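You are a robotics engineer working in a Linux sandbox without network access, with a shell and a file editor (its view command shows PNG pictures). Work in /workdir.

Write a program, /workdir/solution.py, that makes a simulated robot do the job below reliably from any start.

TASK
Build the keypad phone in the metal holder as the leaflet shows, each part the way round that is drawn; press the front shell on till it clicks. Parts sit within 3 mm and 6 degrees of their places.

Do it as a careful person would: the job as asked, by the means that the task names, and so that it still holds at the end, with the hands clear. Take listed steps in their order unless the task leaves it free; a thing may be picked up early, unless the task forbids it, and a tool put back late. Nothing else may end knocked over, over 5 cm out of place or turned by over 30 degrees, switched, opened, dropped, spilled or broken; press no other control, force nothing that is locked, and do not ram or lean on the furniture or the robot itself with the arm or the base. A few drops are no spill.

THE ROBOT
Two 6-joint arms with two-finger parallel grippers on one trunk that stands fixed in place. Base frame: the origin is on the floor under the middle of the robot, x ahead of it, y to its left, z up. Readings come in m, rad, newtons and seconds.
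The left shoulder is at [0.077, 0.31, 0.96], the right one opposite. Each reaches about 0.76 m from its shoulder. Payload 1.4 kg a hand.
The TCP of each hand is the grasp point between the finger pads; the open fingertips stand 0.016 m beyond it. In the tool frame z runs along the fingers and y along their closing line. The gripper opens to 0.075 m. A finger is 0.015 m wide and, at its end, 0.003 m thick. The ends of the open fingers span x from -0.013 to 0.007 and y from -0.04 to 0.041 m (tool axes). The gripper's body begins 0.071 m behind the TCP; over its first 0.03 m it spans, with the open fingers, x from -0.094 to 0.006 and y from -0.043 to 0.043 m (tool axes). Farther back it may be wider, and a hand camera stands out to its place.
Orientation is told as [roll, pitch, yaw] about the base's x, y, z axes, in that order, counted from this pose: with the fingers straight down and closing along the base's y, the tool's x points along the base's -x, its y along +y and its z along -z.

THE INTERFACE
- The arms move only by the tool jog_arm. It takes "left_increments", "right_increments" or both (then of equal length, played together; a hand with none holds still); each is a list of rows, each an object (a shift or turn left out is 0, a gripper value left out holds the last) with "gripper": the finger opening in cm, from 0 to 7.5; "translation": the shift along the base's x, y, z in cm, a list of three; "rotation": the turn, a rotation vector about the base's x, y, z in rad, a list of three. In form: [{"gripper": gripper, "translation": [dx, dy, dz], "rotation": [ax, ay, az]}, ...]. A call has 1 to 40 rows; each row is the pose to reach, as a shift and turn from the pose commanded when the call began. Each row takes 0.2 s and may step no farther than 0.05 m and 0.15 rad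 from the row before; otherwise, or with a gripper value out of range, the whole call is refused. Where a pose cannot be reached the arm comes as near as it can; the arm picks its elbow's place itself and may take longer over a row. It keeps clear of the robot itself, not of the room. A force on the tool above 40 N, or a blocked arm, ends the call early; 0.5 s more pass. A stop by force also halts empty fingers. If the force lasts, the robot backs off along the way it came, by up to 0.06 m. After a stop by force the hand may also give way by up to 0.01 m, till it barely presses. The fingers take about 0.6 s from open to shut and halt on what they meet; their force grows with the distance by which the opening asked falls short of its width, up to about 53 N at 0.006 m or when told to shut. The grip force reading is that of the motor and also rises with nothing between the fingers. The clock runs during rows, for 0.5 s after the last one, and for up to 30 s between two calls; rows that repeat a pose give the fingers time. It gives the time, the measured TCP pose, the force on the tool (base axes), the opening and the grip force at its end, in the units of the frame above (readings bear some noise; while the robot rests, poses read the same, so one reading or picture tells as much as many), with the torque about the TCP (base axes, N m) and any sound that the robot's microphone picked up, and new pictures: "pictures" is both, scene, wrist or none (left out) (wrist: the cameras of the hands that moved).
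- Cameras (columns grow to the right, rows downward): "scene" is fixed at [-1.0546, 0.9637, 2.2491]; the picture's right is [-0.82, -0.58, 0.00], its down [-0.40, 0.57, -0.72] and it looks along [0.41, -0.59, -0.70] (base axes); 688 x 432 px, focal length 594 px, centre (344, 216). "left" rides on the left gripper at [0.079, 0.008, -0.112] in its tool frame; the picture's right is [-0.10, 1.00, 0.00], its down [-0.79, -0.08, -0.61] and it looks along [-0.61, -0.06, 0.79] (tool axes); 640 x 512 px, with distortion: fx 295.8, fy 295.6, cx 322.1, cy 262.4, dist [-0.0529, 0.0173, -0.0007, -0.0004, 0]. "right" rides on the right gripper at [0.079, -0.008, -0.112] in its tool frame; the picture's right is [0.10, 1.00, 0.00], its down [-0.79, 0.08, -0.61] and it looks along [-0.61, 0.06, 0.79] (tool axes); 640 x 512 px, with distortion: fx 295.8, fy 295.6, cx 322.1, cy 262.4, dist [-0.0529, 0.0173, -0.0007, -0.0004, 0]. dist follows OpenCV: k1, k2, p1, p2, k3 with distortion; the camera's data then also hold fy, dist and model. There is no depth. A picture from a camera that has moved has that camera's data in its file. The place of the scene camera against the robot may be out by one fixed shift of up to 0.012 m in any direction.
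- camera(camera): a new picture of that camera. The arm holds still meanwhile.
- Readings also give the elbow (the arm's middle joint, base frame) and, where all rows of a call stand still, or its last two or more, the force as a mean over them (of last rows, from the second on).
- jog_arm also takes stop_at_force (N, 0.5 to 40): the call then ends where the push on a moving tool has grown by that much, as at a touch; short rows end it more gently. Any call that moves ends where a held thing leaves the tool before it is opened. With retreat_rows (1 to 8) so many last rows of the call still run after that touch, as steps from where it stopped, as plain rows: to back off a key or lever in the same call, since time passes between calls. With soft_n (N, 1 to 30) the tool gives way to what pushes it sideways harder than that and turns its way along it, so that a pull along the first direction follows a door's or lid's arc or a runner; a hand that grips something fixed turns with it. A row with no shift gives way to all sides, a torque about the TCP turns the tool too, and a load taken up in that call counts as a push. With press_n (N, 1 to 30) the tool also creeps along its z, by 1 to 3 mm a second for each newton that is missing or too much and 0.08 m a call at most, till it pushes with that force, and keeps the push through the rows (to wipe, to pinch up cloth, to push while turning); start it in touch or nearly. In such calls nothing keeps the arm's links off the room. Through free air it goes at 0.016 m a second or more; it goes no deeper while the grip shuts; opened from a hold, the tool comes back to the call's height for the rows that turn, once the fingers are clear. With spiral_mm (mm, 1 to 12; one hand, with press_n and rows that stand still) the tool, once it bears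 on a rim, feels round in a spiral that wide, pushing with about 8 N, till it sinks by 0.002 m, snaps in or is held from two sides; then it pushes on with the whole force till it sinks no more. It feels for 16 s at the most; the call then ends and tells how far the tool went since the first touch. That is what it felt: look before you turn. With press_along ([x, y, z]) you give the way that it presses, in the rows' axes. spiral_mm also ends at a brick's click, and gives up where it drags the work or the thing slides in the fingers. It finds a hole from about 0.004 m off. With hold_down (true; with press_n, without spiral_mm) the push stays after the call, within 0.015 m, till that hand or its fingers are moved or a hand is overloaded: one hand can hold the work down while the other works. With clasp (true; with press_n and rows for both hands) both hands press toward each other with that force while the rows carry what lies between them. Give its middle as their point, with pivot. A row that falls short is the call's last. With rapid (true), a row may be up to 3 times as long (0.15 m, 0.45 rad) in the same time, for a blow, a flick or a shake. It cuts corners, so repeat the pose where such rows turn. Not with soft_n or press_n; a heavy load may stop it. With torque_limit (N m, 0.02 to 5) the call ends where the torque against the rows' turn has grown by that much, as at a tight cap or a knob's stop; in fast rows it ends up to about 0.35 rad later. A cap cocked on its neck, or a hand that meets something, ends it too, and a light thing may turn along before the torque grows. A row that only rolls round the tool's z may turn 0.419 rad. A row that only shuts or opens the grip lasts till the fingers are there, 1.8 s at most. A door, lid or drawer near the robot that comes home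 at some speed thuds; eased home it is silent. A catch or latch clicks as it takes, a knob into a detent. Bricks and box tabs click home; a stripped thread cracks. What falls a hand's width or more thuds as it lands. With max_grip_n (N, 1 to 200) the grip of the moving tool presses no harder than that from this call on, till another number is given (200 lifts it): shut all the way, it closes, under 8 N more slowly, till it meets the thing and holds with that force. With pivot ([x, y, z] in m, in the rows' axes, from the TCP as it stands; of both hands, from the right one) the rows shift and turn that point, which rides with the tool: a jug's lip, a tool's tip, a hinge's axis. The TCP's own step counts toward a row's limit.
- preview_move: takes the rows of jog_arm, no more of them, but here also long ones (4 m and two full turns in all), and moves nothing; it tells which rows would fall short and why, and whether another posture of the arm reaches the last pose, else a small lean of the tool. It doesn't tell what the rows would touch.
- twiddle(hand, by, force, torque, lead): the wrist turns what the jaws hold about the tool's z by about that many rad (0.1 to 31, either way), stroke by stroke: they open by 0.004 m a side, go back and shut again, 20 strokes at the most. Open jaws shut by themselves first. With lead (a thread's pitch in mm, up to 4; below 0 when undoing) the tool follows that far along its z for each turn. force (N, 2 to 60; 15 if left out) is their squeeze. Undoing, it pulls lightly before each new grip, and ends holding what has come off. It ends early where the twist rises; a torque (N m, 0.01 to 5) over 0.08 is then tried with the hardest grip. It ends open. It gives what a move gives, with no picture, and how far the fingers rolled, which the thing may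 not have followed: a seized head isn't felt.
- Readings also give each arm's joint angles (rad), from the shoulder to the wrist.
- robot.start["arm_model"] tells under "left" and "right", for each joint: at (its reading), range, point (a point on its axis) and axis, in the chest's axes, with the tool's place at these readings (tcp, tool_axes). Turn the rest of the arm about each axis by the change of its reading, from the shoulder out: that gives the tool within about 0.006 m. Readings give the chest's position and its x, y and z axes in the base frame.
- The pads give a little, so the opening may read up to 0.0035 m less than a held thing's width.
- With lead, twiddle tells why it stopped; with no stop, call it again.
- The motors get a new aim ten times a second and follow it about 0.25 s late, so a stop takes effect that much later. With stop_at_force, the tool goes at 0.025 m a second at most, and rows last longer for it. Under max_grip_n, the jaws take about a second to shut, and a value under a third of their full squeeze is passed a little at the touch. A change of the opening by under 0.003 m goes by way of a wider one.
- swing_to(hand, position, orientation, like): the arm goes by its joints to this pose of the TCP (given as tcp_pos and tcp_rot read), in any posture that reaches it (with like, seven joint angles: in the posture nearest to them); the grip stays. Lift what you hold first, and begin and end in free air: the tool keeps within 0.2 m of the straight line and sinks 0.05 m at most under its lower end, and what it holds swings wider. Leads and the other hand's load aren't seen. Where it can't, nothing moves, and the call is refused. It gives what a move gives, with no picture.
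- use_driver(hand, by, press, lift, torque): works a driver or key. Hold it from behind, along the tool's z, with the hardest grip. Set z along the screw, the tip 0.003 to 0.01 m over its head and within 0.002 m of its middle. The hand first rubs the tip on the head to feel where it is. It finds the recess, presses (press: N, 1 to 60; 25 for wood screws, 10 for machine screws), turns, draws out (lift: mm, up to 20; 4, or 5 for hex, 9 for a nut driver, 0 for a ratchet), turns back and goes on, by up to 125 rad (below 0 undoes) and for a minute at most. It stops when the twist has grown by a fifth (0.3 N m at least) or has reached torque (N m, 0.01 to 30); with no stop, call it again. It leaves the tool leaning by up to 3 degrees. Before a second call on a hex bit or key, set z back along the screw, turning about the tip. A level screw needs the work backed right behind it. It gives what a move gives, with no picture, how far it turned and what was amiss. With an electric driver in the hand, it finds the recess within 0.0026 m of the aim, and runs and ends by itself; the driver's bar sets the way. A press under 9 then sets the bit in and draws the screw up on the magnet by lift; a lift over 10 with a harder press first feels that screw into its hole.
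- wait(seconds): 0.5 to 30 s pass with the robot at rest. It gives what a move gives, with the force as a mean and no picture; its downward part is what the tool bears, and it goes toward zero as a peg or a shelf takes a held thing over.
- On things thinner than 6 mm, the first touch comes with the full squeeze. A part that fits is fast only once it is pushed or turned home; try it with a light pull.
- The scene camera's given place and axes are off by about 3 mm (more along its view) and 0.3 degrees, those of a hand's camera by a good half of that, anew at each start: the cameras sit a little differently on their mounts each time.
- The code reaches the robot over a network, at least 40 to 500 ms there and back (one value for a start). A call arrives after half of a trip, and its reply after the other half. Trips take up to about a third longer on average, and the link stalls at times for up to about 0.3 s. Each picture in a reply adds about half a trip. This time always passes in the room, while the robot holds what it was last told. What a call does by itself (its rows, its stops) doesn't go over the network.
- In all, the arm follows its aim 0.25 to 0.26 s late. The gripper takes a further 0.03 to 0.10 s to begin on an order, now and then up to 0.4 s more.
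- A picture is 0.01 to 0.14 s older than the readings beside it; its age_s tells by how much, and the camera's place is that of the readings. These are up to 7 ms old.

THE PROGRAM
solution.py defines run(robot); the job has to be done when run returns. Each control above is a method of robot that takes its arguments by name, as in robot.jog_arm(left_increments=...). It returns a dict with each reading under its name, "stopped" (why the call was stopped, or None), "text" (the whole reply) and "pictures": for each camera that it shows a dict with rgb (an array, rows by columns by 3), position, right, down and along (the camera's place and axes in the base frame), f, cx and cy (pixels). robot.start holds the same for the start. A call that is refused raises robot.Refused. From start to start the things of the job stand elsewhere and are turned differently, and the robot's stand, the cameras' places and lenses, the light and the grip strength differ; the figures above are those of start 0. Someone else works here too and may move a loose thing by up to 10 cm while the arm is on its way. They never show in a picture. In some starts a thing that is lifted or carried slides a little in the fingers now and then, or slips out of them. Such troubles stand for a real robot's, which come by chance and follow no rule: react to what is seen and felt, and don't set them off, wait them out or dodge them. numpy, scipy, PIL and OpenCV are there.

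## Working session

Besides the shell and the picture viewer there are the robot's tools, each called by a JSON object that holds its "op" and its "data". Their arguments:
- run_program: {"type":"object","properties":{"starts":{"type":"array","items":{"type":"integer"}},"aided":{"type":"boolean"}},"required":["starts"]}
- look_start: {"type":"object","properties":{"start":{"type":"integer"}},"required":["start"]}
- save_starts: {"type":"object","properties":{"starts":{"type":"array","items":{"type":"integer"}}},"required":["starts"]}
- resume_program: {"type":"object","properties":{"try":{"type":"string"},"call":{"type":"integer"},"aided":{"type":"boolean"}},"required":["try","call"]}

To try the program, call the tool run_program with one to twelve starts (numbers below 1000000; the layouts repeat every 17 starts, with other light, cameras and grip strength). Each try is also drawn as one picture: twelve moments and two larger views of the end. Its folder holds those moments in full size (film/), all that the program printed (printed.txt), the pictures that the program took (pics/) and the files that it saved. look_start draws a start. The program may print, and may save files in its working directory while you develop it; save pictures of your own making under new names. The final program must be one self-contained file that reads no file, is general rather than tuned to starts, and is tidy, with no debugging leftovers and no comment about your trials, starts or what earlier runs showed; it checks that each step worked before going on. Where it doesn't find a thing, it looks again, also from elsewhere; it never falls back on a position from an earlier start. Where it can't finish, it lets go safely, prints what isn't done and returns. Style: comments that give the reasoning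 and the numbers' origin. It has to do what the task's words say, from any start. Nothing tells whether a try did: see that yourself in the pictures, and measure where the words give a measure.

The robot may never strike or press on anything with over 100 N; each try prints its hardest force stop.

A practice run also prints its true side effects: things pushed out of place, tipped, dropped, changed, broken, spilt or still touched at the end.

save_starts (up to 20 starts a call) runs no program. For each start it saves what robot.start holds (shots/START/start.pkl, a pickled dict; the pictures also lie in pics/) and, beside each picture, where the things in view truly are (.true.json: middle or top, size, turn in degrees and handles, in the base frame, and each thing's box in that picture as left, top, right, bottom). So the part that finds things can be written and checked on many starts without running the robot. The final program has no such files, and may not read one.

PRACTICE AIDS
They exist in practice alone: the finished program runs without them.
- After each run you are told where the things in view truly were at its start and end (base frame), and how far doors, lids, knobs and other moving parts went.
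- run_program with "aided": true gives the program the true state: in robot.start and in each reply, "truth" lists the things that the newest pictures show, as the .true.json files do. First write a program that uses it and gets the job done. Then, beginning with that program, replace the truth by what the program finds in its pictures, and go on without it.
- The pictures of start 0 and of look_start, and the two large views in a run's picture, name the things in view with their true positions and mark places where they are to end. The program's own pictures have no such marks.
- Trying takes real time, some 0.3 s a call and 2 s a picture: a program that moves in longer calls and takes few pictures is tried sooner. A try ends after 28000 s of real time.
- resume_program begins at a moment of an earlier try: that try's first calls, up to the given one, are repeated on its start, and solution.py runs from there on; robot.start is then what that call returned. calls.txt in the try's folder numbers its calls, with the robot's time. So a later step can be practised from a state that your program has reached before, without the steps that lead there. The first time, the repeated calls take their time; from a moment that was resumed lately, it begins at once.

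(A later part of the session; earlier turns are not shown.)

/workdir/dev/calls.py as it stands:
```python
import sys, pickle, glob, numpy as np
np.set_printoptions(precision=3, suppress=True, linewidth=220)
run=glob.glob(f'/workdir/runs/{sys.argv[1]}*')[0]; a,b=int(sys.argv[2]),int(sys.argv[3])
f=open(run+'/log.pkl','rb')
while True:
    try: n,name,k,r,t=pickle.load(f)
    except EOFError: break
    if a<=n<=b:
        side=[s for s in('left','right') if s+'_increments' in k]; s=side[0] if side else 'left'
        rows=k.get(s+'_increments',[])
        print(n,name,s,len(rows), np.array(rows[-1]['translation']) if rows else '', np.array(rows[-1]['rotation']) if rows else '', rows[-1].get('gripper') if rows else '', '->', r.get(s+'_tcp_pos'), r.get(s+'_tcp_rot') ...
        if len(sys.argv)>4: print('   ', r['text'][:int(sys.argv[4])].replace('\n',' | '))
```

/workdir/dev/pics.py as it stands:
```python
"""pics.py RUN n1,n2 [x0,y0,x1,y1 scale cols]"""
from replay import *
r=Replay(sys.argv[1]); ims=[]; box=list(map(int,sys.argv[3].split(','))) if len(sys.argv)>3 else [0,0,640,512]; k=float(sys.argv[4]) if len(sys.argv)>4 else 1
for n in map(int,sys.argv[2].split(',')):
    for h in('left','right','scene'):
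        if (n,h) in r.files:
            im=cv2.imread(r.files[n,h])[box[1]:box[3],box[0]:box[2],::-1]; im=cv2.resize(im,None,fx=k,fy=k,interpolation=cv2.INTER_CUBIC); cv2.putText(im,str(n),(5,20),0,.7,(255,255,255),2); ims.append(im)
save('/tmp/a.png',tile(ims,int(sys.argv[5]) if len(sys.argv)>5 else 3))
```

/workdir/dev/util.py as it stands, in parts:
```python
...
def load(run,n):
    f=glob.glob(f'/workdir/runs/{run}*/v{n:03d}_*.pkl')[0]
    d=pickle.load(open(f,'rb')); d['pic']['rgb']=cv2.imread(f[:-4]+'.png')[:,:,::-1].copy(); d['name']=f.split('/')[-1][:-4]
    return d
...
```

```bash
cd /workdir; for r in 041_start3 042_start37 043_start37 044_start37 047_start33 048_start33 052_start220 053_start252 053_start269 053_start286 053_start303 054_start224 054_start237 03[0-6]_start20; do echo "=== $r"; cut -c1-210 runs/$r/printed.txt 2>/dev/null| head -22; done 2>&1 | head -170
```

```text
=== 041_start3
=== 042_start37
resumed 85.7 85.7 [-0.2 -0.2  0. ]
shell in board [-38.87  15.41   0.23] yaw 88.6 normal [-1.1   0.11] fits [None, None]
A clear True
settled right 0 [-0.11 -0.01  0.41]
gripped r F [-2.1, -2.3, 4.2] T [0.35, -0.13, 0.01] w 39.8 g 56.9 shell in board [-34.8   15.72  -0.88] yaw 88.6 normal [-2.35  0.24] fits [None, 0.41]
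B clear 25 False -93
B clear 30 False -93
B clear 35 False -93
B clear 40 False -93
real seconds 25
=== 043_start37
resumed 85.7 85.7 [-0.2 -0.2  0. ]
shell in board [-38.87  15.41   0.23] yaw 88.6 normal [-1.1   0.11] fits [None, None]
A clear True
settled right 1 [-0.71  0.61  0.1 ]
gripped r F [1.5, 0.3, 1.0] T [0.15, -0.03, 0.0] w 39.8 g 57.2 shell in board [-38.15  18.94   0.48] yaw 90.9 normal [-3.23 -1.26] fits [0.61, None]
B clear 30 False -91
B clear 35 False -91
B clear 40 False -91
real seconds 28
=== 044_start37
resumed 85.7 85.7 [-0.2 -0.2  0. ]
shell in board [-38.87  15.41   0.23] yaw 88.6 normal [-1.1   0.11] fits [None, None]
A clear True
settled right 0 [0.34 0.02 0.28]
gripped r F [-1.6, -1.1, 1.5] T [0.06, 0.01, 0.01] w 39.5 g 56.9 shell in board [-38.68  18.     1.56] yaw 89.4 normal [-4.13 -1.91] fits [0.65, None]
B clear 42 True -92
settled left 0 [-0.31  0.95 -0.28]
B l F [-0.8, 0.5, -0.4] T [-0.09, 0.02, -0.01] w 46.7 g 57.3 n 38
39 (0, 20, 20) r F [-1.5, 0.0, -1.8] T [0.11, -0.27, 0.04] w 39.5 g 57.3 edge [-0.4 -1.1 15.4] [-0.3 -0.1  0.1] 
     l F [0.2, -0.5, -1.5] T [-0.09, 0.16, 0.01] w 46.7 g 56.8 [-0.9  0.2 15.8]
40 (8, 26, 20) r F [4.5, 4.8, -5.1] T [-0.5, 0.28, -0.02] w 39.5 g 57.1 edge [ 7.9 -3.1 14.2] [-0.6  5.2 -0.8] 
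     l F [0.4, -2.2, 1.0] T [0.15, -0.06, 0.07] w 46.7 g 57.2 [-1.4 -7.5 20.9]
41 (16, 32, 18) r F [0.2, 3.1, -5.3] T [-0.79, -0.01, -0.11] w 39.5 g 56.5 edge [15.8 -5.  13.3] [-0.7 10.7 -1.3] 
     l F [0.1, -2.9, 2.8] T [0.21, 0.24, 0.06] w 46.7 g 57.0 [ -1.9 -15.8  26.4]
42 (24, 36, 16) r F [1.4, 4.0, -6.5] T [-1.0, -0.09, -0.06] w 39.5 g 57.8 edge [19.2 -6.  12.3] [-0.6 17.1 -1.3] 
     l F [-1.7, -2.2, 4.3] T [0.22, 0.46, 0.08] w 46.7 g 57.3 [ -2.5 -21.9  32.4]
43 (32, 40, 14) r F [2.7, -3.8, -0.8] T [0.17, 0.04, 0.05] w 3.5 g 56.3 edge [16.4 -4.6 23.6] [-1.2 27.5 -1.7] 
     l F [-0.5, 2.8, 0.5] T [-0.4, 0.03, -0.25] w 46.7 g 56.7 [-2.7  2.4 11.9]
44 (40, 44, 12) r F [0.7, -3.6, 0.2] T [-0.05, 0.03, -0.03] w 2.2 g 57.4 edge [15.7 -3.4 25.3] [-0.7 35.1 -1.9] 
     l F [0.1, 3.4, 1.1] T [-0.3, 0.08, -0.21] w 46.7 g 57.2 [-2.1  4.4 11.2]
45 (20, 30, 20) r F [0.0, -3.8, -2.1] T [0.2, 0.05, 0.02] w 2.5 g 57.0 edge [10.5 -5.4 20.4] [-1.5 18.2 -1.1] 
     l F [0.4, 2.5, -1.6] T [-0.19, -0.07, -0.13] w 46.7 g 56.8 [-4.3  8.1 10.9]
=== 047_start33
resumed 66.3 66.3 [-0.3  0.2  0. ]
Trying again: the main board has come up with the rear shell.
Giving up: stop. Not done: fitting the battery, fitting the torch, fitting the loudspeaker, fitting the motor, fitting the rear camera, fitting the main board, fitting the earpiece, fitting the display, fitting
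real seconds 133
=== 048_start33
resumed 66.3 66.3 [-0.3  0.2  0. ]
under at [31.3 19.3 -0.8] 88 tip at [-0.   -4.6   1.88]
30 (0, -10) [0.4, 0.2, 5.3] [-0.16, 0.23, 0.0] 50.7 edge [-0.4 -0.2 -0.8] [-0.1  0.1 -0.1]
31 (5, -16) [3.0, 0.1, 8.1] [-0.23, 0.76, 0.06] 50.7 edge [ 0.1 -1.9  2.7] [-0.8  4.5  0.3]
32 (10, -22) [1.4, -0.1, 15.2] [-0.37, 1.26, 0.07] 50.7 edge [ 0.7 -3.   5.5] [-1.3  9.3  1. ]
33 (14, -28) [-2.2, -1.1, 21.7] [-0.54, 1.62, 0.05] 50.7 edge [ 1.7 -4.2  7.2] [-1.3 12.8  1.5]
Trying again: stopped in row 4 (right hand): the force on the tool passed its limit at 40 N (the readings are from after the stop); the commanded pose is now the measured one.
Giving up: too many setbacks. Not done: fitting the rear shell, fitting the battery, fitting the torch, fitting the loudspeaker, fitting the motor, fitting the rear camera, fitting the main board, fitting the e
real seconds 51
=== 052_start220
resumed 69.9 69.9 [-0.1  0.   0. ]
shell in board [-20.58  30.5    0.62] yaw -87.5 normal [-0.18  0.06] fits [None, None]
spot in shell [61.32 17.97  0.51]
21 shell in board [-20.67  30.44   0.65] yaw -87.5 normal [-0.19  0.07] fits [0.92, 0.91]
22 shell in board [-20.76  30.42   0.77] yaw -87.4 normal [-0.12  0.02] fits [0.97, 0.97]
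23 shell in board [-20.8  30.4   0.8] yaw -87.4 normal [-0.05  0.03] fits [0.89, 0.97]
24 tap 2 [0.32 0.68 3.97] r F [-1.4, -0.9, 1.7] T [-0.03, -0.02, 0.02] w 0.0 g 42.7 shell in board [-20.96  30.25   0.76] yaw -87.3 normal [-0.16  1.08] fits [0.97, 0.98]
26 tap 6 [-0.7  -0.13  4.52] r F [0.0, -1.2, 3.9] T [-0.03, 0.0, 0.02] w 0.0 g 42.8 shell in board [-20.82  30.53   0.96] yaw -86.4 normal [0.48 0.56] fits [0.98, 0.97]
29 shell in board [-20.55  30.44   1.11] yaw -86.6 normal [-0.75  0.2 ] fits [0.83, 0.93]
real seconds 30
=== 053_start252
Giving up: stop. Not done: fitting the battery, fitting the torch, fitting the loudspeaker, fitting the motor, fitting the rear camera, fitting the main board, fitting the earpiece, fitting the display, fitting
real seconds 174
=== 053_start269
Giving up: stop. Not done: fitting the battery, fitting the torch, fitting the loudspeaker, fitting the motor, fitting the rear camera, fitting the main board, fitting the earpiece, fitting the display, fitting
real seconds 175
=== 053_start286
Giving up: stop. Not done: fitting the battery, fitting the torch, fitting the loudspeaker, fitting the motor, fitting the rear camera, fitting the main board, fitting the earpiece, fitting the display, fitting
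real seconds 157
=== 053_start303
Trying again: stopped in row 1 (right hand): the held thing left the tool; the commanded pose is now the measured one.
Trying again: the rear shell is not where it was.
Giving up: stop. Not done: fitting the battery, fitting the torch, fitting the loudspeaker, fitting the motor, fitting the rear camera, fitting the main board, fitting the earpiece, fitting the display, fitting
real seconds 299
=== 054_start224
Trying again: the main board has come up with the rear shell.
Trying again: the main board has come up with the rear shell.
Giving up: the rear shell is jammed in the main board, and is left rather than forced. Not done: fitting the rear shell, fitting the battery, fitting the torch, fitting the loudspeaker, fitting the motor, fitti
real seconds 238
=== 054_start237
Trying again: the fingers do not get down around the rear shell.
Trying again: the main board has come up with the rear shell.
Trying again: the main board has come up with the rear shell.
Giving up: the rear shell is jammed in the main board, and is left rather than forced. Not done: fitting the rear shell, fitting the battery, fitting the torch, fitting the loudspeaker, fitting the motor, fitti
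real seconds 438
=== 03[0-6]_start20
resumed 75.0 75.0 [-0.1 -0.1 -0.2]
True True
shell in board [-39.08  15.33   0.58] yaw 88.6 normal [-1.   -0.03] fits [None, None]
clear False
~~~~~~^^^^^^^^^^^^^^^^^^^^^^^^^^^^
  File "solution.py", line 1977, in settle
    for h in heights: job.go(arm, raised(w.pose(thing) @ local, h), opening)
                      ~~~~~~^^^^^^^^^^^^^^^^^^^^^^^^^^^^^^^^^^^^^^^^^^^^^^^^
  File "solution.py", line 1433, in go
    arm.go(goal, opening)
    ~~~~~~^^^^^^^^^^^^^^^
  File "solution.py", line 888, in go
    self.follow(path + self.line(path[-1], glide[0]) + glide, opening, look, wobble=1)
    ~~~~~~~~~~~^^^^^^^^^^^^^^^^^^^^^^^^^^^^^^^^^^^^^^^^^^^^^^^^^^^^^^^^^^^^^^^^^^^^^^^
  File "solution.py", line 839, in follow
    raise Stopped(self.reply['stopped'] or f'the {self.side} arm fell short')
<run_path>.Stopped: the right arm fell short

real seconds 6
resumed 75.0 75.0 [-0.1 -0.1 -0.2]
True True
shell in board [-39.08  15.33   0.58] yaw 88.6 normal [-1.   -0.03] fits [None, None]
```

```bash
cd /workdir; cat dev/replay.py | head -40; python - <<'E'
import json
L=json.load(open('dev/layouts.json'))
for k in ('3','16'):
    try: print(k, json.dumps(L[k])[:1500])
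    except Exception as e: print(type(L), e); break
E
grep -n "found\|TAPPED\|PLAN\|come up\|lifted" runs/054_start224/notes.txt | cut -c1-220 | head -40
```

```text
import pickle, glob, json, sys, time, cv2, numpy as np
sys.path.insert(0,'/workdir/dev')
np.set_printoptions(precision=2,suppress=True,linewidth=190)
def read_log(run):
    d=glob.glob(f'/workdir/runs/{run}')[0]; L=[]
    with open(d+'/log.pkl','rb') as f:
        while True:
            try: L.append(pickle.load(f))
            except EOFError: break
    return d,L
class End(BaseException): pass
class Replay:
    class Refused(Exception): pass
    def __init__(s,run):
        s.d,s.L=read_log(run); s.n=0; s.files={}
        for h in('left','right','scene'):
            F=sorted(glob.glob(f'{s.d}/pics/*_{h}.png'),key=lambda f:int(f.split('/')[-1].split('_')[0]))
            for l,f in zip([l for l in s.L if h in l[3]['pictures']],F): s.files[l[0],h]=f
        s.at={l[0]:l for l in s.L}; s.start=s.reply(0)
    def index(s): pass
    def reply(s,n):
        k,name,kw,r,t=s.L[0] if n==0 else s.at[n]; r=dict(r)
        r['pictures']={h:dict(p,rgb=cv2.imread(s.files[k,h])[:,:,::-1].copy()) for h,p in r['pictures'].items()}
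        return r
    def __getattr__(s,name):
        if name.startswith('_'): raise AttributeError(name)
        def call(**k):
            s.n+=1
            if name=='preview_move' and s.n in s.at and s.at[s.n][1]!=name:
                s.n-=1; return {'text':'every row is in reach'}
            while name!='preview_move' and s.n in s.at and s.at[s.n][1]=='preview_move': s.n+=1
            if s.n not in s.at: raise End('log ends')
            kk=s.at[s.n][2]
            if s.at[s.n][1]!=name or set(kk)!=set(k): raise End(f'diverged at {s.n}: {set(kk)} vs {set(k)}')
            return s.reply(s.n)
        return call
NAMES={'rear shell':'rear shell','small battery':'battery','loudspeaker':'loudspeaker','rear camera':'rear camera','vibration motor':'motor','torch module':'torch','main board':'main board','display module':'display','earpiece':'earpiece','keypad':'keypad','front shell':'front shell'}
def truth(start):
    T={}
    for f in glob.glob(f'/workdir/shots/{start%17}/pics/*.true.json'):
3 {"holder": [[6.123233995736766e-17, 1.0, 0.0, 405.0], [-1.0, 6.123233995736766e-17, 0.0, 30.0], [0.0, 0.0, 1.0, 750.0], [0.0, 0.0, 0.0, 1.0]], "front shell": [[-0.034899496702500955, 0.9993908270190958, 0.0, 485.0], [-0.9993908270190958, -0.034899496702500955, -0.0, -95.0], [-0.0, 0.0, 1.0, 744.0], [0.0, 0.0, 0.0, 1.0]], "rear shell": [[0.9986295347545738, 0.052335956242943835, 0.0, 346.0], [-0.052335956242943835, 0.9986295347545738, 0.0, -48.0], [0.0, 0.0, 1.0, 753.0], [0.0, 0.0, 0.0, 1.0]], "main board": [[-0.034899496702500955, 0.9993908270190958, 0.0, 330.39769053915967], [-0.9993908270190958, -0.034899496702500955, 0.0, -86.34643937834826], [0.0, 0.0, 1.0, 752.0], [0.0, 0.0, 0.0, 1.0]], "left mat": [[6.123233995736766e-17, 1.0, 0.0, 405.0], [-1.0, 6.123233995736766e-17, 0.0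, 195.0], [0.0, 0.0, 1.0, 740.0], [0.0, 0.0, 0.0, 1.0]], "right mat": [[-0.034899496702500955, 0.9993908270190958, 0.0, 408.6039818655623], [-0.9993908270190958, -0.034899496702500955, 0.0, -139.10794046550313], [0.0, 0.0, 1.0, 740.0], [0.0, 0.0, 0.0, 1.0]], "battery": [[6.123233995736766e-17, -1.0, 0.0, 315.0], [1.0, 6.123233995736766e-17, 0.0, 240.0], [0.0, 0.0, 1.0, 752.0], [0.0, 0.0, 0.0, 1.0]], "keypad": [[-0.034899496702500955, 0.9993908270190958, 0.0, 462.0], [-0.9993908270190958, -0.034899496702500955, 0.0, -186.0], [0.0, 0.0, 1.0, 752.0], [0.0, 0.0, 0.0, 1.0]], "display": [[0.03489949670250108, -0.9993908270190958, 0.0, 307.09442181204014], [0.9993908270190958, 0.03489949670250108, 0.0, -180.5
16 {"holder": [[6.123233995736766e-17, 1.0, 0.0, 505.0], [-1.0, 6.123233995736766e-17, 0.0, -20.0], [0.0, 0.0, 1.0, 750.0], [0.0, 0.0, 0.0, 1.0]], "front shell": [[-0.05233595624294384, -0.9986295347545738, 0.0, 574.0], [0.9986295347545738, -0.05233595624294384, 0.0, -169.0], [0.0, 0.0, 0.9999999999999999, 744.0], [0.0, 0.0, 0.0, 1.0]], "rear shell": [[-0.9986295347545738, 0.05233595624294381, 0.0, 460.0], [-0.05233595624294381, -0.9986295347545738, -0.0, -114.0], [-0.0, 0.0, 0.9999999999999999, 752.0], [0.0, 0.0, 0.0, 1.0]], "main board": [[6.123233995736766e-17, 1.0, 0.0, 430.0], [-1.0, 6.123233995736766e-17, 0.0, -135.0], [0.0, 0.0, 1.0, 752.0], [0.0, 0.0, 0.0, 1.0]], "left mat": [[0.03489949670250103, 0.9993908270190958, 0.0, 492.64057051075423], [-0.9993908270190958, 0.03489949670250103, 0.0, 125.88166327861376], [0.0, 0.0, 1.0, 740.0], [0.0, 0.0, 0.0, 1.0]], "right mat": [[6.123233995736766e-17, 1.0, 0.0, 510.0], [-1.0, 6.123233995736766e-17, 0.0, -185.0], [0.0, 0.0, 1.0, 740.0], [0.0, 0.0, 0.0, 1.0]], "battery": [[-0.03489949670250091, -0.9993908270190958, 0.0, 401.12491872742305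], [0.9993908270190958, -0.03489949670250091, 0.0, 167.71329579124796], [0.0, 0.0, 1.0, 752.0], [0.0, 0.0, 0.0, 1.0]], "keypad": [[6.123233995736766e-17, 1.0, 0.0, 565.0], [-1.0, 6.123233995736766e-17, 0.0, -230.0], [0.0, 0.0, 1.0, 752.0], [0.0, 0.0, 0.0, 1.0]], "display": [[6.123233995736766e-17, -1.0, 0.0, 410.0], [1.0, 6.123233995736766e-17, 0.0, -230.0], [0.0, 0.0, 1.0, 752.0], [0.0, 0.0, 0.0,
2:[3 12s l] found holder [406.92  30.21 750.  ] -94.4 0.0 {'outline': np.float64(0.8310502283105022), 'strip': np.float64(0.9230769230769231), 'screws': np.float64(0.7222222222222222)} | holder:0.83/0
3:[3 12s l] found rear shell [342.   -43.75 753.04] -7.5 0.4 {'outline': np.float64(0.9032258064516129), 'rim': np.float64(0.6551724137931034), 'pockets': np.float64(1.0)} | holder:0.83/0 rear s:0.83/0
4:[3 12s l] found main board [329.86 -82.73 750.77] -96.2 1.1 {'outline': np.float64(0.5263157894736842), 'dots': np.float64(0.9583333333333334)} | holder:0.83/0 rear s:0.83/0 main b:0.81/1
5:[3 12s l] found torch [476.62 150.39 751.99] -5.3 0.4 {'outline': np.float64(1.0), 'mark': np.float64(0.9583333333333334)} | holder:0.83/0 rear s:0.83/0 main b:0.81/1 torch:0.99/0
6:[3 12s l] found motor [522.77 231.97 752.29] 64.3 0.9 {'outline': np.float64(1.0), 'mark': np.float64(1.0)} | holder:0.83/0 rear s:0.83/0 main b:0.81/1 torch:0.99/0 motor:1.00/1
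7:[3 12s l] found rear camera [468.05 236.56 752.15] -4.5 0.8 {'outline': np.float64(0.98), 'mark': np.float64(1.0)} | holder:0.83/0 rear s:0.83/0 main b:0.81/1 torch:0.99/0 motor:1.00/1 rear c:0.99/1
8:[3 12s l] found earpiece [ 367.64 -181.08  752.1 ] 86.2 2.1 {'outline': np.float64(0.8222222222222222), 'mark': np.float64(1.0)} | holder:0.83/0 rear s:0.83/0 main b:0.81/1 torch:0.99/0 motor:1.00/1 rear c:0.99/1 earpi
9:[3 12s l] found left mat [419.58 194.87 740.  ] -94.4 ['torch', 'motor', 'rear camera'] | holder:0.83/0 rear s:0.83/0 main b:0.81/1 torch:0.99/0 motor:1.00/1 rear c:0.99/1 earpie:0.87/4
12:[8 34s l] found battery [321.76 239.37 752.09] 89.2 1.5 {'outline': np.float64(0.6352941176470588), 'strip': np.float64(1.0)} | holder:0.97/1 rear s:0.90/8 main b:0.79/2 left m:0.98/2 batter:0.77/1 torch:0.79/3
13:[8 34s l] found loudspeaker [401.53 237.83 751.95] 179.1 0.3 {'outline': np.float64(0.8045977011494253), 'mark': np.float64(1.0)} | holder:0.97/1 rear s:0.90/8 main b:0.79/2 left m:0.98/2 batter:0.77/1 loudsp:0.86/0 t
15:[10 42s l] found front shell [ 486.17 -100.16  743.92] -92.3 0.3 {'outline': np.float64(0.9510869565217391), 'screen window': np.float64(0.78125), 'key window': np.float64(0.8461538461538461)} | holder:0.96/2 front :0
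16:[10 42s l] found right mat [ 411.73 -146.48  740.  ] -93.6 ['main board', 'earpiece', 'front shell'] | holder:0.96/2 front :0.91/0 rear s:0.89/3 left m:1.00/1 loudsp:0.81/0 torch:0.92/4 motor:0.98/0 rear c:0.82/1
19:[15 63s r] found display [ 308.79 -184.87  751.95] 88.0 0.2 {'outline': np.float64(1.0), 'screen': np.float64(1.0), 'flex': np.float64(1.0)} | holder:0.94/0 front :0.87/1 rear s:0.93/2 main b:0.80/6 left m:1.00/2 righ
21:[18 69s r] found keypad [ 464.73 -190.22  750.24] -91.9 0.8 {'outline': np.float64(0.7333333333333333), 'keys': np.float64(0.9047619047619048), 'green key': np.float64(0.9545454545454546), 'red key': np.float64(1.0)} 
23:[20 69s r] PLAN rear shell right lean 10 tip 0.6 width 52.0 gaps (4.5, 4.5) to holder 0 yaw 87 cost 0.7 | holder:0.96/1 front :0.81/0 rear s:0.99/2 left m:1.00/0 right :1.00/1 keypad:0.85/0 earpie:1.00/2
36:Trying again: the main board has come up with the rear shell.
45:[37 118s r] found main board [333.87 -89.51 752.84] -92.0 3.3 {'outline': np.float64(1.0), 'dots': np.float64(0.978021978021978)} | holder:0.92/1 front :0.99/0 rear s:0.96/0 main b:0.98/3 left m:1.00/0 right :1.00/0 k
54:[45 142s r] TAPPED [-38.64  15.28  -1.66  -0.07  -0.09   1.54] | holder:0.95/0 front :0.93/1 rear s:0.87/1 main b:0.94/0 left m:0.96/0 right :0.99/2 batter:0.98/3 keypad:0.86/1 displa:1.00/0 earpie:0.96/1
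55:[47 142s r] PLAN rear shell right lean 15 tip 0.6 width 52.0 gaps (4.5, 4.5) to holder 0 yaw 87 cost 1.0 | holder:0.95/0 front :0.93/1 rear s:0.87/1 main b:0.94/0 left m:0.96/0 right :0.99/2 batter:0.98/3 keypad:0.86/
66:Trying again: the main board has come up with the rear shell.
```

```bash
cd /workdir/dev; python pics.py 054_start224 22,23,24,25,27,30,33,35,36 0,0,640,400 0.8 3; cp /tmp/a.png /tmp/a1.png; python calls.py 054_start224 20 38 | cut -c1-170; sed -n 23,70p ../runs/054_start224/notes.txt | cut -c1-150
```

```text
20 preview_move right 3 [ -4.655  14.34  -11.249] [ 0.011 -0.09  -0.269] None -> None None None None
21 jog_arm right 26 [-10.133   6.25   -5.57 ] [ 0.069 -0.072  1.249] 6.1 -> [0.3446, -0.0497, 0.8252] [-0.028, -0.175, 1.515] [0.757, 0.527, 0.0, 1.773, 0.695, 1.473, -0.
22 jog_arm right 11 [ 0.105  0.08  -3.942] [-0.009  0.019 -0.001] 6.1 -> [0.3452, -0.0469, 0.7853] [-0.007, -0.166, 1.514] [0.756, 0.628, 0.0, 1.787, 0.599, 1.463, -0.749
23 jog_arm right 12 [-0.027 -0.05  -0.532] [-0.001 -0.001 -0.   ] 6.1 -> [0.3454, -0.048, 0.78] [-0.012, -0.164, 1.51] [0.757, 0.637, 0.0, 1.799, 0.576, 1.468, -0.745] No
24 jog_arm right 12 [-0.022  0.006 -0.568] [0.    0.001 0.001] 6.1 -> [0.3461, -0.0484, 0.7749] [-0.012, -0.167, 1.512] [0.754, 0.648, 0.0, 1.806, 0.557, 1.464, -0.75] No
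25 jog_arm right 13 [-0.041  0.017 -0.014] [-0.002  0.001  0.001] 6.1 -> [0.3455, -0.0476, 0.7754] [-0.01, -0.167, 1.513] [0.756, 0.648, 0.0, 1.805, 0.56, 1.464, -0.749] 
26 jog_arm right 13 [-0.003 -0.021 -0.029] [-0.001  0.001 -0.001] 6.1 -> [0.3447, -0.0481, 0.775] [-0.007, -0.166, 1.51] [0.756, 0.648, 0.0, 1.805, 0.564, 1.463, -0.747] 
27 jog_arm right 1 [ 0.102 -0.024  0.223] [ 0.002 -0.004 -0.   ] None -> [0.3444, -0.0476, 0.7751] [-0.008, -0.166, 1.511] [0.757, 0.648, 0.0, 1.805, 0.562, 1.464, -0.747
28 jog_arm right 2 [0. 0. 0.] [0. 0. 0.] 0.0 -> [0.3442, -0.0479, 0.7752] [-0.008, -0.164, 1.51] [0.757, 0.648, 0.0, 1.806, 0.562, 1.464, -0.745] None
29 jog_arm right 5 [0.121 0.083 2.768] [ 0.003 -0.008 -0.   ] None -> [0.3426, -0.0487, 0.7976] [-0.008, -0.164, 1.511] [0.759, 0.592, 0.0, 1.791, 0.632, 1.464, -0.745] N
30 jog_arm right 11 [-0.181 -0.082 -1.548] [ 0.013  0.008 -0.003] None -> [0.3455, -0.0486, 0.7877] [-0.014, -0.18, 1.51] [0.75, 0.609, 0.0, 1.81, 0.581, 1.457, -0.75] No
31 jog_arm right 11 [-0.005  0.019 -1.189] [ 0.002  0.003 -0.001] None -> [0.3461, -0.0484, 0.7767] [-0.012, -0.183, 1.508] [0.749, 0.634, 0.0, 1.819, 0.546, 1.454, -0.75
32 jog_arm right 8 [ 0.     0.    -0.824] [-0.  0.  0.] None -> [0.3458, -0.0479, 0.7747] [-0.01, -0.183, 1.508] [0.749, 0.641, 0.0, 1.82, 0.541, 1.454, -0.75] None
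33 jog_arm right 2 [ 0.127 -0.001  0.545] [ 0.    -0.004  0.   ] None -> [0.346, -0.0479, 0.775] [-0.01, -0.183, 1.508] [0.749, 0.639, 0.0, 1.819, 0.543, 1.454, -0.75] No
34 jog_arm right 2 [0. 0. 0.] [-0.  0. -0.] 6.1 -> [0.347, -0.0468, 0.7749] [-0.016, -0.187, 1.51] [0.749, 0.639, 0.0, 1.819, 0.536, 1.454, -0.75] None
35 jog_arm right 5 [0.312 0.191 3.332] [ 0.008 -0.014  0.001] None -> [0.3463, -0.0483, 0.8016] [-0.014, -0.19, 1.508] [0.747, 0.578, 0.0, 1.798, 0.62, 1.452, -0.75] None
36 preview_move right 5 [-1.72  -4.074  7.269] [-0.167  0.121 -1.123] None -> None None None None
37 jog_arm right 29 [-1.245 -3.957  7.637] [-0.17   0.128 -1.123] 7.5 -> [0.3363, -0.0867, 0.883] [-0.019, 0.003, 0.386] [0.634, 0.515, 0.0, 1.562, 1.072, 1.588, 0.25] No
38 preview_move right 2 [ -3.505   0.286 -11.45 ] [-0.001 -0.008  0.044] None -> None None None None
[20 69s r] PLAN rear shell right lean 10 tip 0.6 width 52.0 gaps (4.5, 4.5) to holder 0 yaw 87 cost 0.7 | holder:0.96/1 front :0.81/0 rear s:0.99/2 le
[21 77s r] go [-0.74 -0.1   1.26] | holder:0.93/0 front :0.99/2 rear s:0.97/2 main b:0.75/4 left m:1.00/0 right :1.00/1
[22 80s r] go [ 0.18  0.69 -0.85] | holder:0.97/0 front :1.00/0 rear s:0.94/3 main b:0.74/3 right :1.00/0
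[23 83s r] go [ 0.44 -0.13 -0.37] | holder:0.96/0 front :1.00/0 rear s:0.94/0 main b:0.74/1 right :0.98/0
[23 83s r] hover [0.15 0.44 5.56] | holder:0.96/0 front :1.00/0 rear s:0.94/0 main b:0.74/1 right :0.98/0
[24 87s r] go [ 1.14 -0.55  0.5 ] | holder:0.95/0 front :0.99/0 rear s:0.93/1 main b:0.74/1 right :0.91/0
[24 87s r] down [0.44 1.23 0.49] | holder:0.95/0 front :0.99/0 rear s:0.93/1 main b:0.74/1 right :0.91/0
[25 90s r] go [0.2  0.62 0.94] | holder:0.95/0 front :0.99/0 rear s:0.96/1 main b:0.73/0 right :0.98/0
[25 90s r] down [0.64 0.13 0.94] | holder:0.95/0 front :0.99/0 rear s:0.96/1 main b:0.73/0 right :0.98/0
[26 94s r] go [-0.34 -0.34  0.36] | holder:0.95/0 front :1.00/0 rear s:0.92/1 main b:0.74/0 right :0.93/0
[26 94s r] down [0.35 0.34 0.35] | holder:0.95/0 front :1.00/0 rear s:0.92/1 main b:0.74/0 right :0.93/0
[28 96s r] crept [0.2  0.84 0.56] | holder:0.95/0 front :1.00/0 rear s:0.92/1 main b:0.74/0 right :0.93/0
[28 96s r] shut 51.5 52.0 13.0 | holder:0.95/0 front :1.00/0 rear s:0.92/1 main b:0.74/0 right :0.93/0
Trying again: the main board has come up with the rear shell.
[30 101s r] go [ 0.09 -0.23 -1.14] | holder:0.90/0 front :0.99/0 rear s:0.94/1 right :0.66/0
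[30 101s r] at [ 0.15 -0.44 14.07] 0.56 [0.22 0.28 0.29] [-0.5, -0.6, 0.0] | holder:0.90/0 front :0.99/0 rear s:0.94/1 right :0.66/0
[31 104s r] go [ 0.81 -0.23  0.15] | holder:0.94/0 front :0.99/0 rear s:0.90/1 right :1.00/0
[31 104s r] at [ 0.9  -0.22  3.24] 0.98 [0.19 0.25 0.26] [-0.1, -0.7, 0.3] | holder:0.94/0 front :0.99/0 rear s:0.90/1 right :1.00/0
[32 107s r] slid [-0.04 -0.49  1.07 -0.04  0.    0.  ] 0 | holder:0.94/1 front :0.99/0 rear s:0.92/0 right :0.95/0
[32 107s r] TOUCH [3.09 0.42 0.32 2.99] [0.5, -1.0, 4.5] | holder:0.94/1 front :0.99/0 rear s:0.92/0 right :0.95/0
[32 107s r] at [0.8  0.06 0.85] 0.89 [0.22 0.27 0.14] [0.5, -1.0, 4.5] | holder:0.94/1 front :0.99/0 rear s:0.92/0 right :0.95/0
[37 118s r] go [-0.29 -0.28 -0.51] | holder:0.92/1 front :0.99/0 rear s:0.96/0 left m:1.00/0 right :1.00/0 keypad:0.79/1 displa:1.00/0 earpie:0.96/2
[37 118s r] found main board [333.87 -89.51 752.84] -92.0 3.3 {'outline': np.float64(1.0), 'dots': np.float64(0.978021978021978)} | holder:0.92/1 fron
[39 127s r] go [1.7  0.54 0.8 ] | holder:0.97/0 front :0.95/1 rear s:0.92/1 main b:0.93/1 right :0.98/0 keypad:0.80/1 displa:1.00/1 earpie:0.97/1
[39 127s r] over [-3.45  2.26 40.46] | holder:0.97/0 front :0.95/1 rear s:0.92/1 main b:0.93/1 right :0.98/0 keypad:0.80/1 displa:1.00/1 earpie:0.97/1
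[40 130s r] go [-1.33 -0.69 -0.04] | holder:0.94/0 front :0.79/1 rear s:0.96/1 main b:0.90/1 right :1.00/0 keypad:0.81/1 displa:1.00/0 earpie:1.00/1
[40 130s r] over [-0.06 -1.6  10.06] | holder:0.94/0 front :0.79/1 rear s:0.96/1 main b:0.90/1 right :1.00/0 keypad:0.81/1 displa:1.00/0 earpie:1.00/1
[41 133s r] go [ 0.07 -0.71 -1.71] | holder:0.92/0 front :0.77/1 rear s:0.96/0 main b:0.92/0 right :0.98/0 keypad:0.81/1 displa:1.00/0 earpie:0.94/1
[41 133s r] over [ 0.58 -0.08  2.45] | holder:0.92/0 front :0.77/1 rear s:0.96/0 main b:0.92/0 right :0.98/0 keypad:0.81/1 displa:1.00/0 earpie:0.94/1
[42 136s r] PRESS 4.0 False [-0.3, -0.8, 3.4] | holder:0.92/0 front :0.77/1 rear s:0.96/0 main b:0.92/0 right :0.98/0 keypad:0.81/1 displa:1.00/0 earp
[45 142s r] go [-1.61  0.29 -0.6 ] | holder:0.95/0 front :0.93/1 rear s:0.87/1 main b:0.94/0 left m:0.96/0 right :0.99/2 batter:0.98/3 keypad:0.86/1 d
[45 142s r] TAPPED [-38.64  15.28  -1.66  -0.07  -0.09   1.54] | holder:0.95/0 front :0.93/1 rear s:0.87/1 main b:0.94/0 left m:0.96/0 right :0.99/2 b
[47 142s r] PLAN rear shell right lean 15 tip 0.6 width 52.0 gaps (4.5, 4.5) to holder 0 yaw 87 cost 1.0 | holder:0.95/0 front :0.93/1 rear s:0.87/1 m
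[48 150s r] go [0.67 0.44 1.74] | holder:0.92/0 front :0.99/0 rear s:0.98/0 main b:0.95/0 left m:0.97/0 right :1.00/0
[49 153s r] go [ 0.25 -0.95 -0.28] | holder:0.95/0 front :0.98/0 rear s:0.93/1 main b:0.93/0 right :1.00/0
[50 156s r] go [ 0.29 -0.4  -0.63] | holder:0.96/1 front :0.78/1 rear s:0.96/1 main b:0.93/0 right :0.94/0
[50 156s r] hover [0.33 0.3  5.26] | holder:0.96/1 front :0.78/1 rear s:0.96/1 main b:0.93/0 right :0.94/0
[51 160s r] go [0.15 1.01 0.69] | holder:0.94/0 front :0.95/1 rear s:0.94/1 main b:0.90/0 right :0.93/0
[51 160s r] down [1.01 0.05 0.71] | holder:0.94/0 front :0.95/1 rear s:0.94/1 main b:0.90/0 right :0.93/0
[52 163s r] go [-0.63  0.06 -0.4 ] | holder:0.96/0 front :0.98/0 rear s:0.96/2 main b:0.90/0 right :0.97/0
[52 163s r] down [0.05 0.67 0.42] | holder:0.96/0 front :0.98/0 rear s:0.96/2 main b:0.90/0 right :0.97/0
[54 166s r] crept [0.48 1.35 1.31] | holder:0.96/0 front :0.98/0 rear s:0.96/2 main b:0.90/0 right :0.97/0
[54 166s r] shut 51.5 52.0 14.7 | holder:0.96/0 front :0.98/0 rear s:0.96/2 main b:0.90/0 right :0.97/0
Trying again: the main board has come up with the rear shell.
[56 171s r] go [ 0.73 -0.99 -0.23] | holder:0.91/0 front :0.98/1 rear s:0.93/1 right :0.65/0
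[56 171s r] at [ 0.8  -1.16 14.88] 1.56 [0.21 0.28 0.26] [-0.4, -0.5, 0.4] | holder:0.91/0 front :0.98/1 rear s:0.93/1 right :0.65/0
[57 174s r] go [-0.85 -0.48 -0.74] | holder:0.89/1 front :0.99/0 rear s:0.91/1 right :0.84/0
[57 174s r] at [-0.82 -0.54  2.32] 1.19 [0.18 0.25 0.24] [0.1, -0.7, 1.9] | holder:0.89/1 front :0.99/0 rear s:0.91/1 right :0.84/0
```

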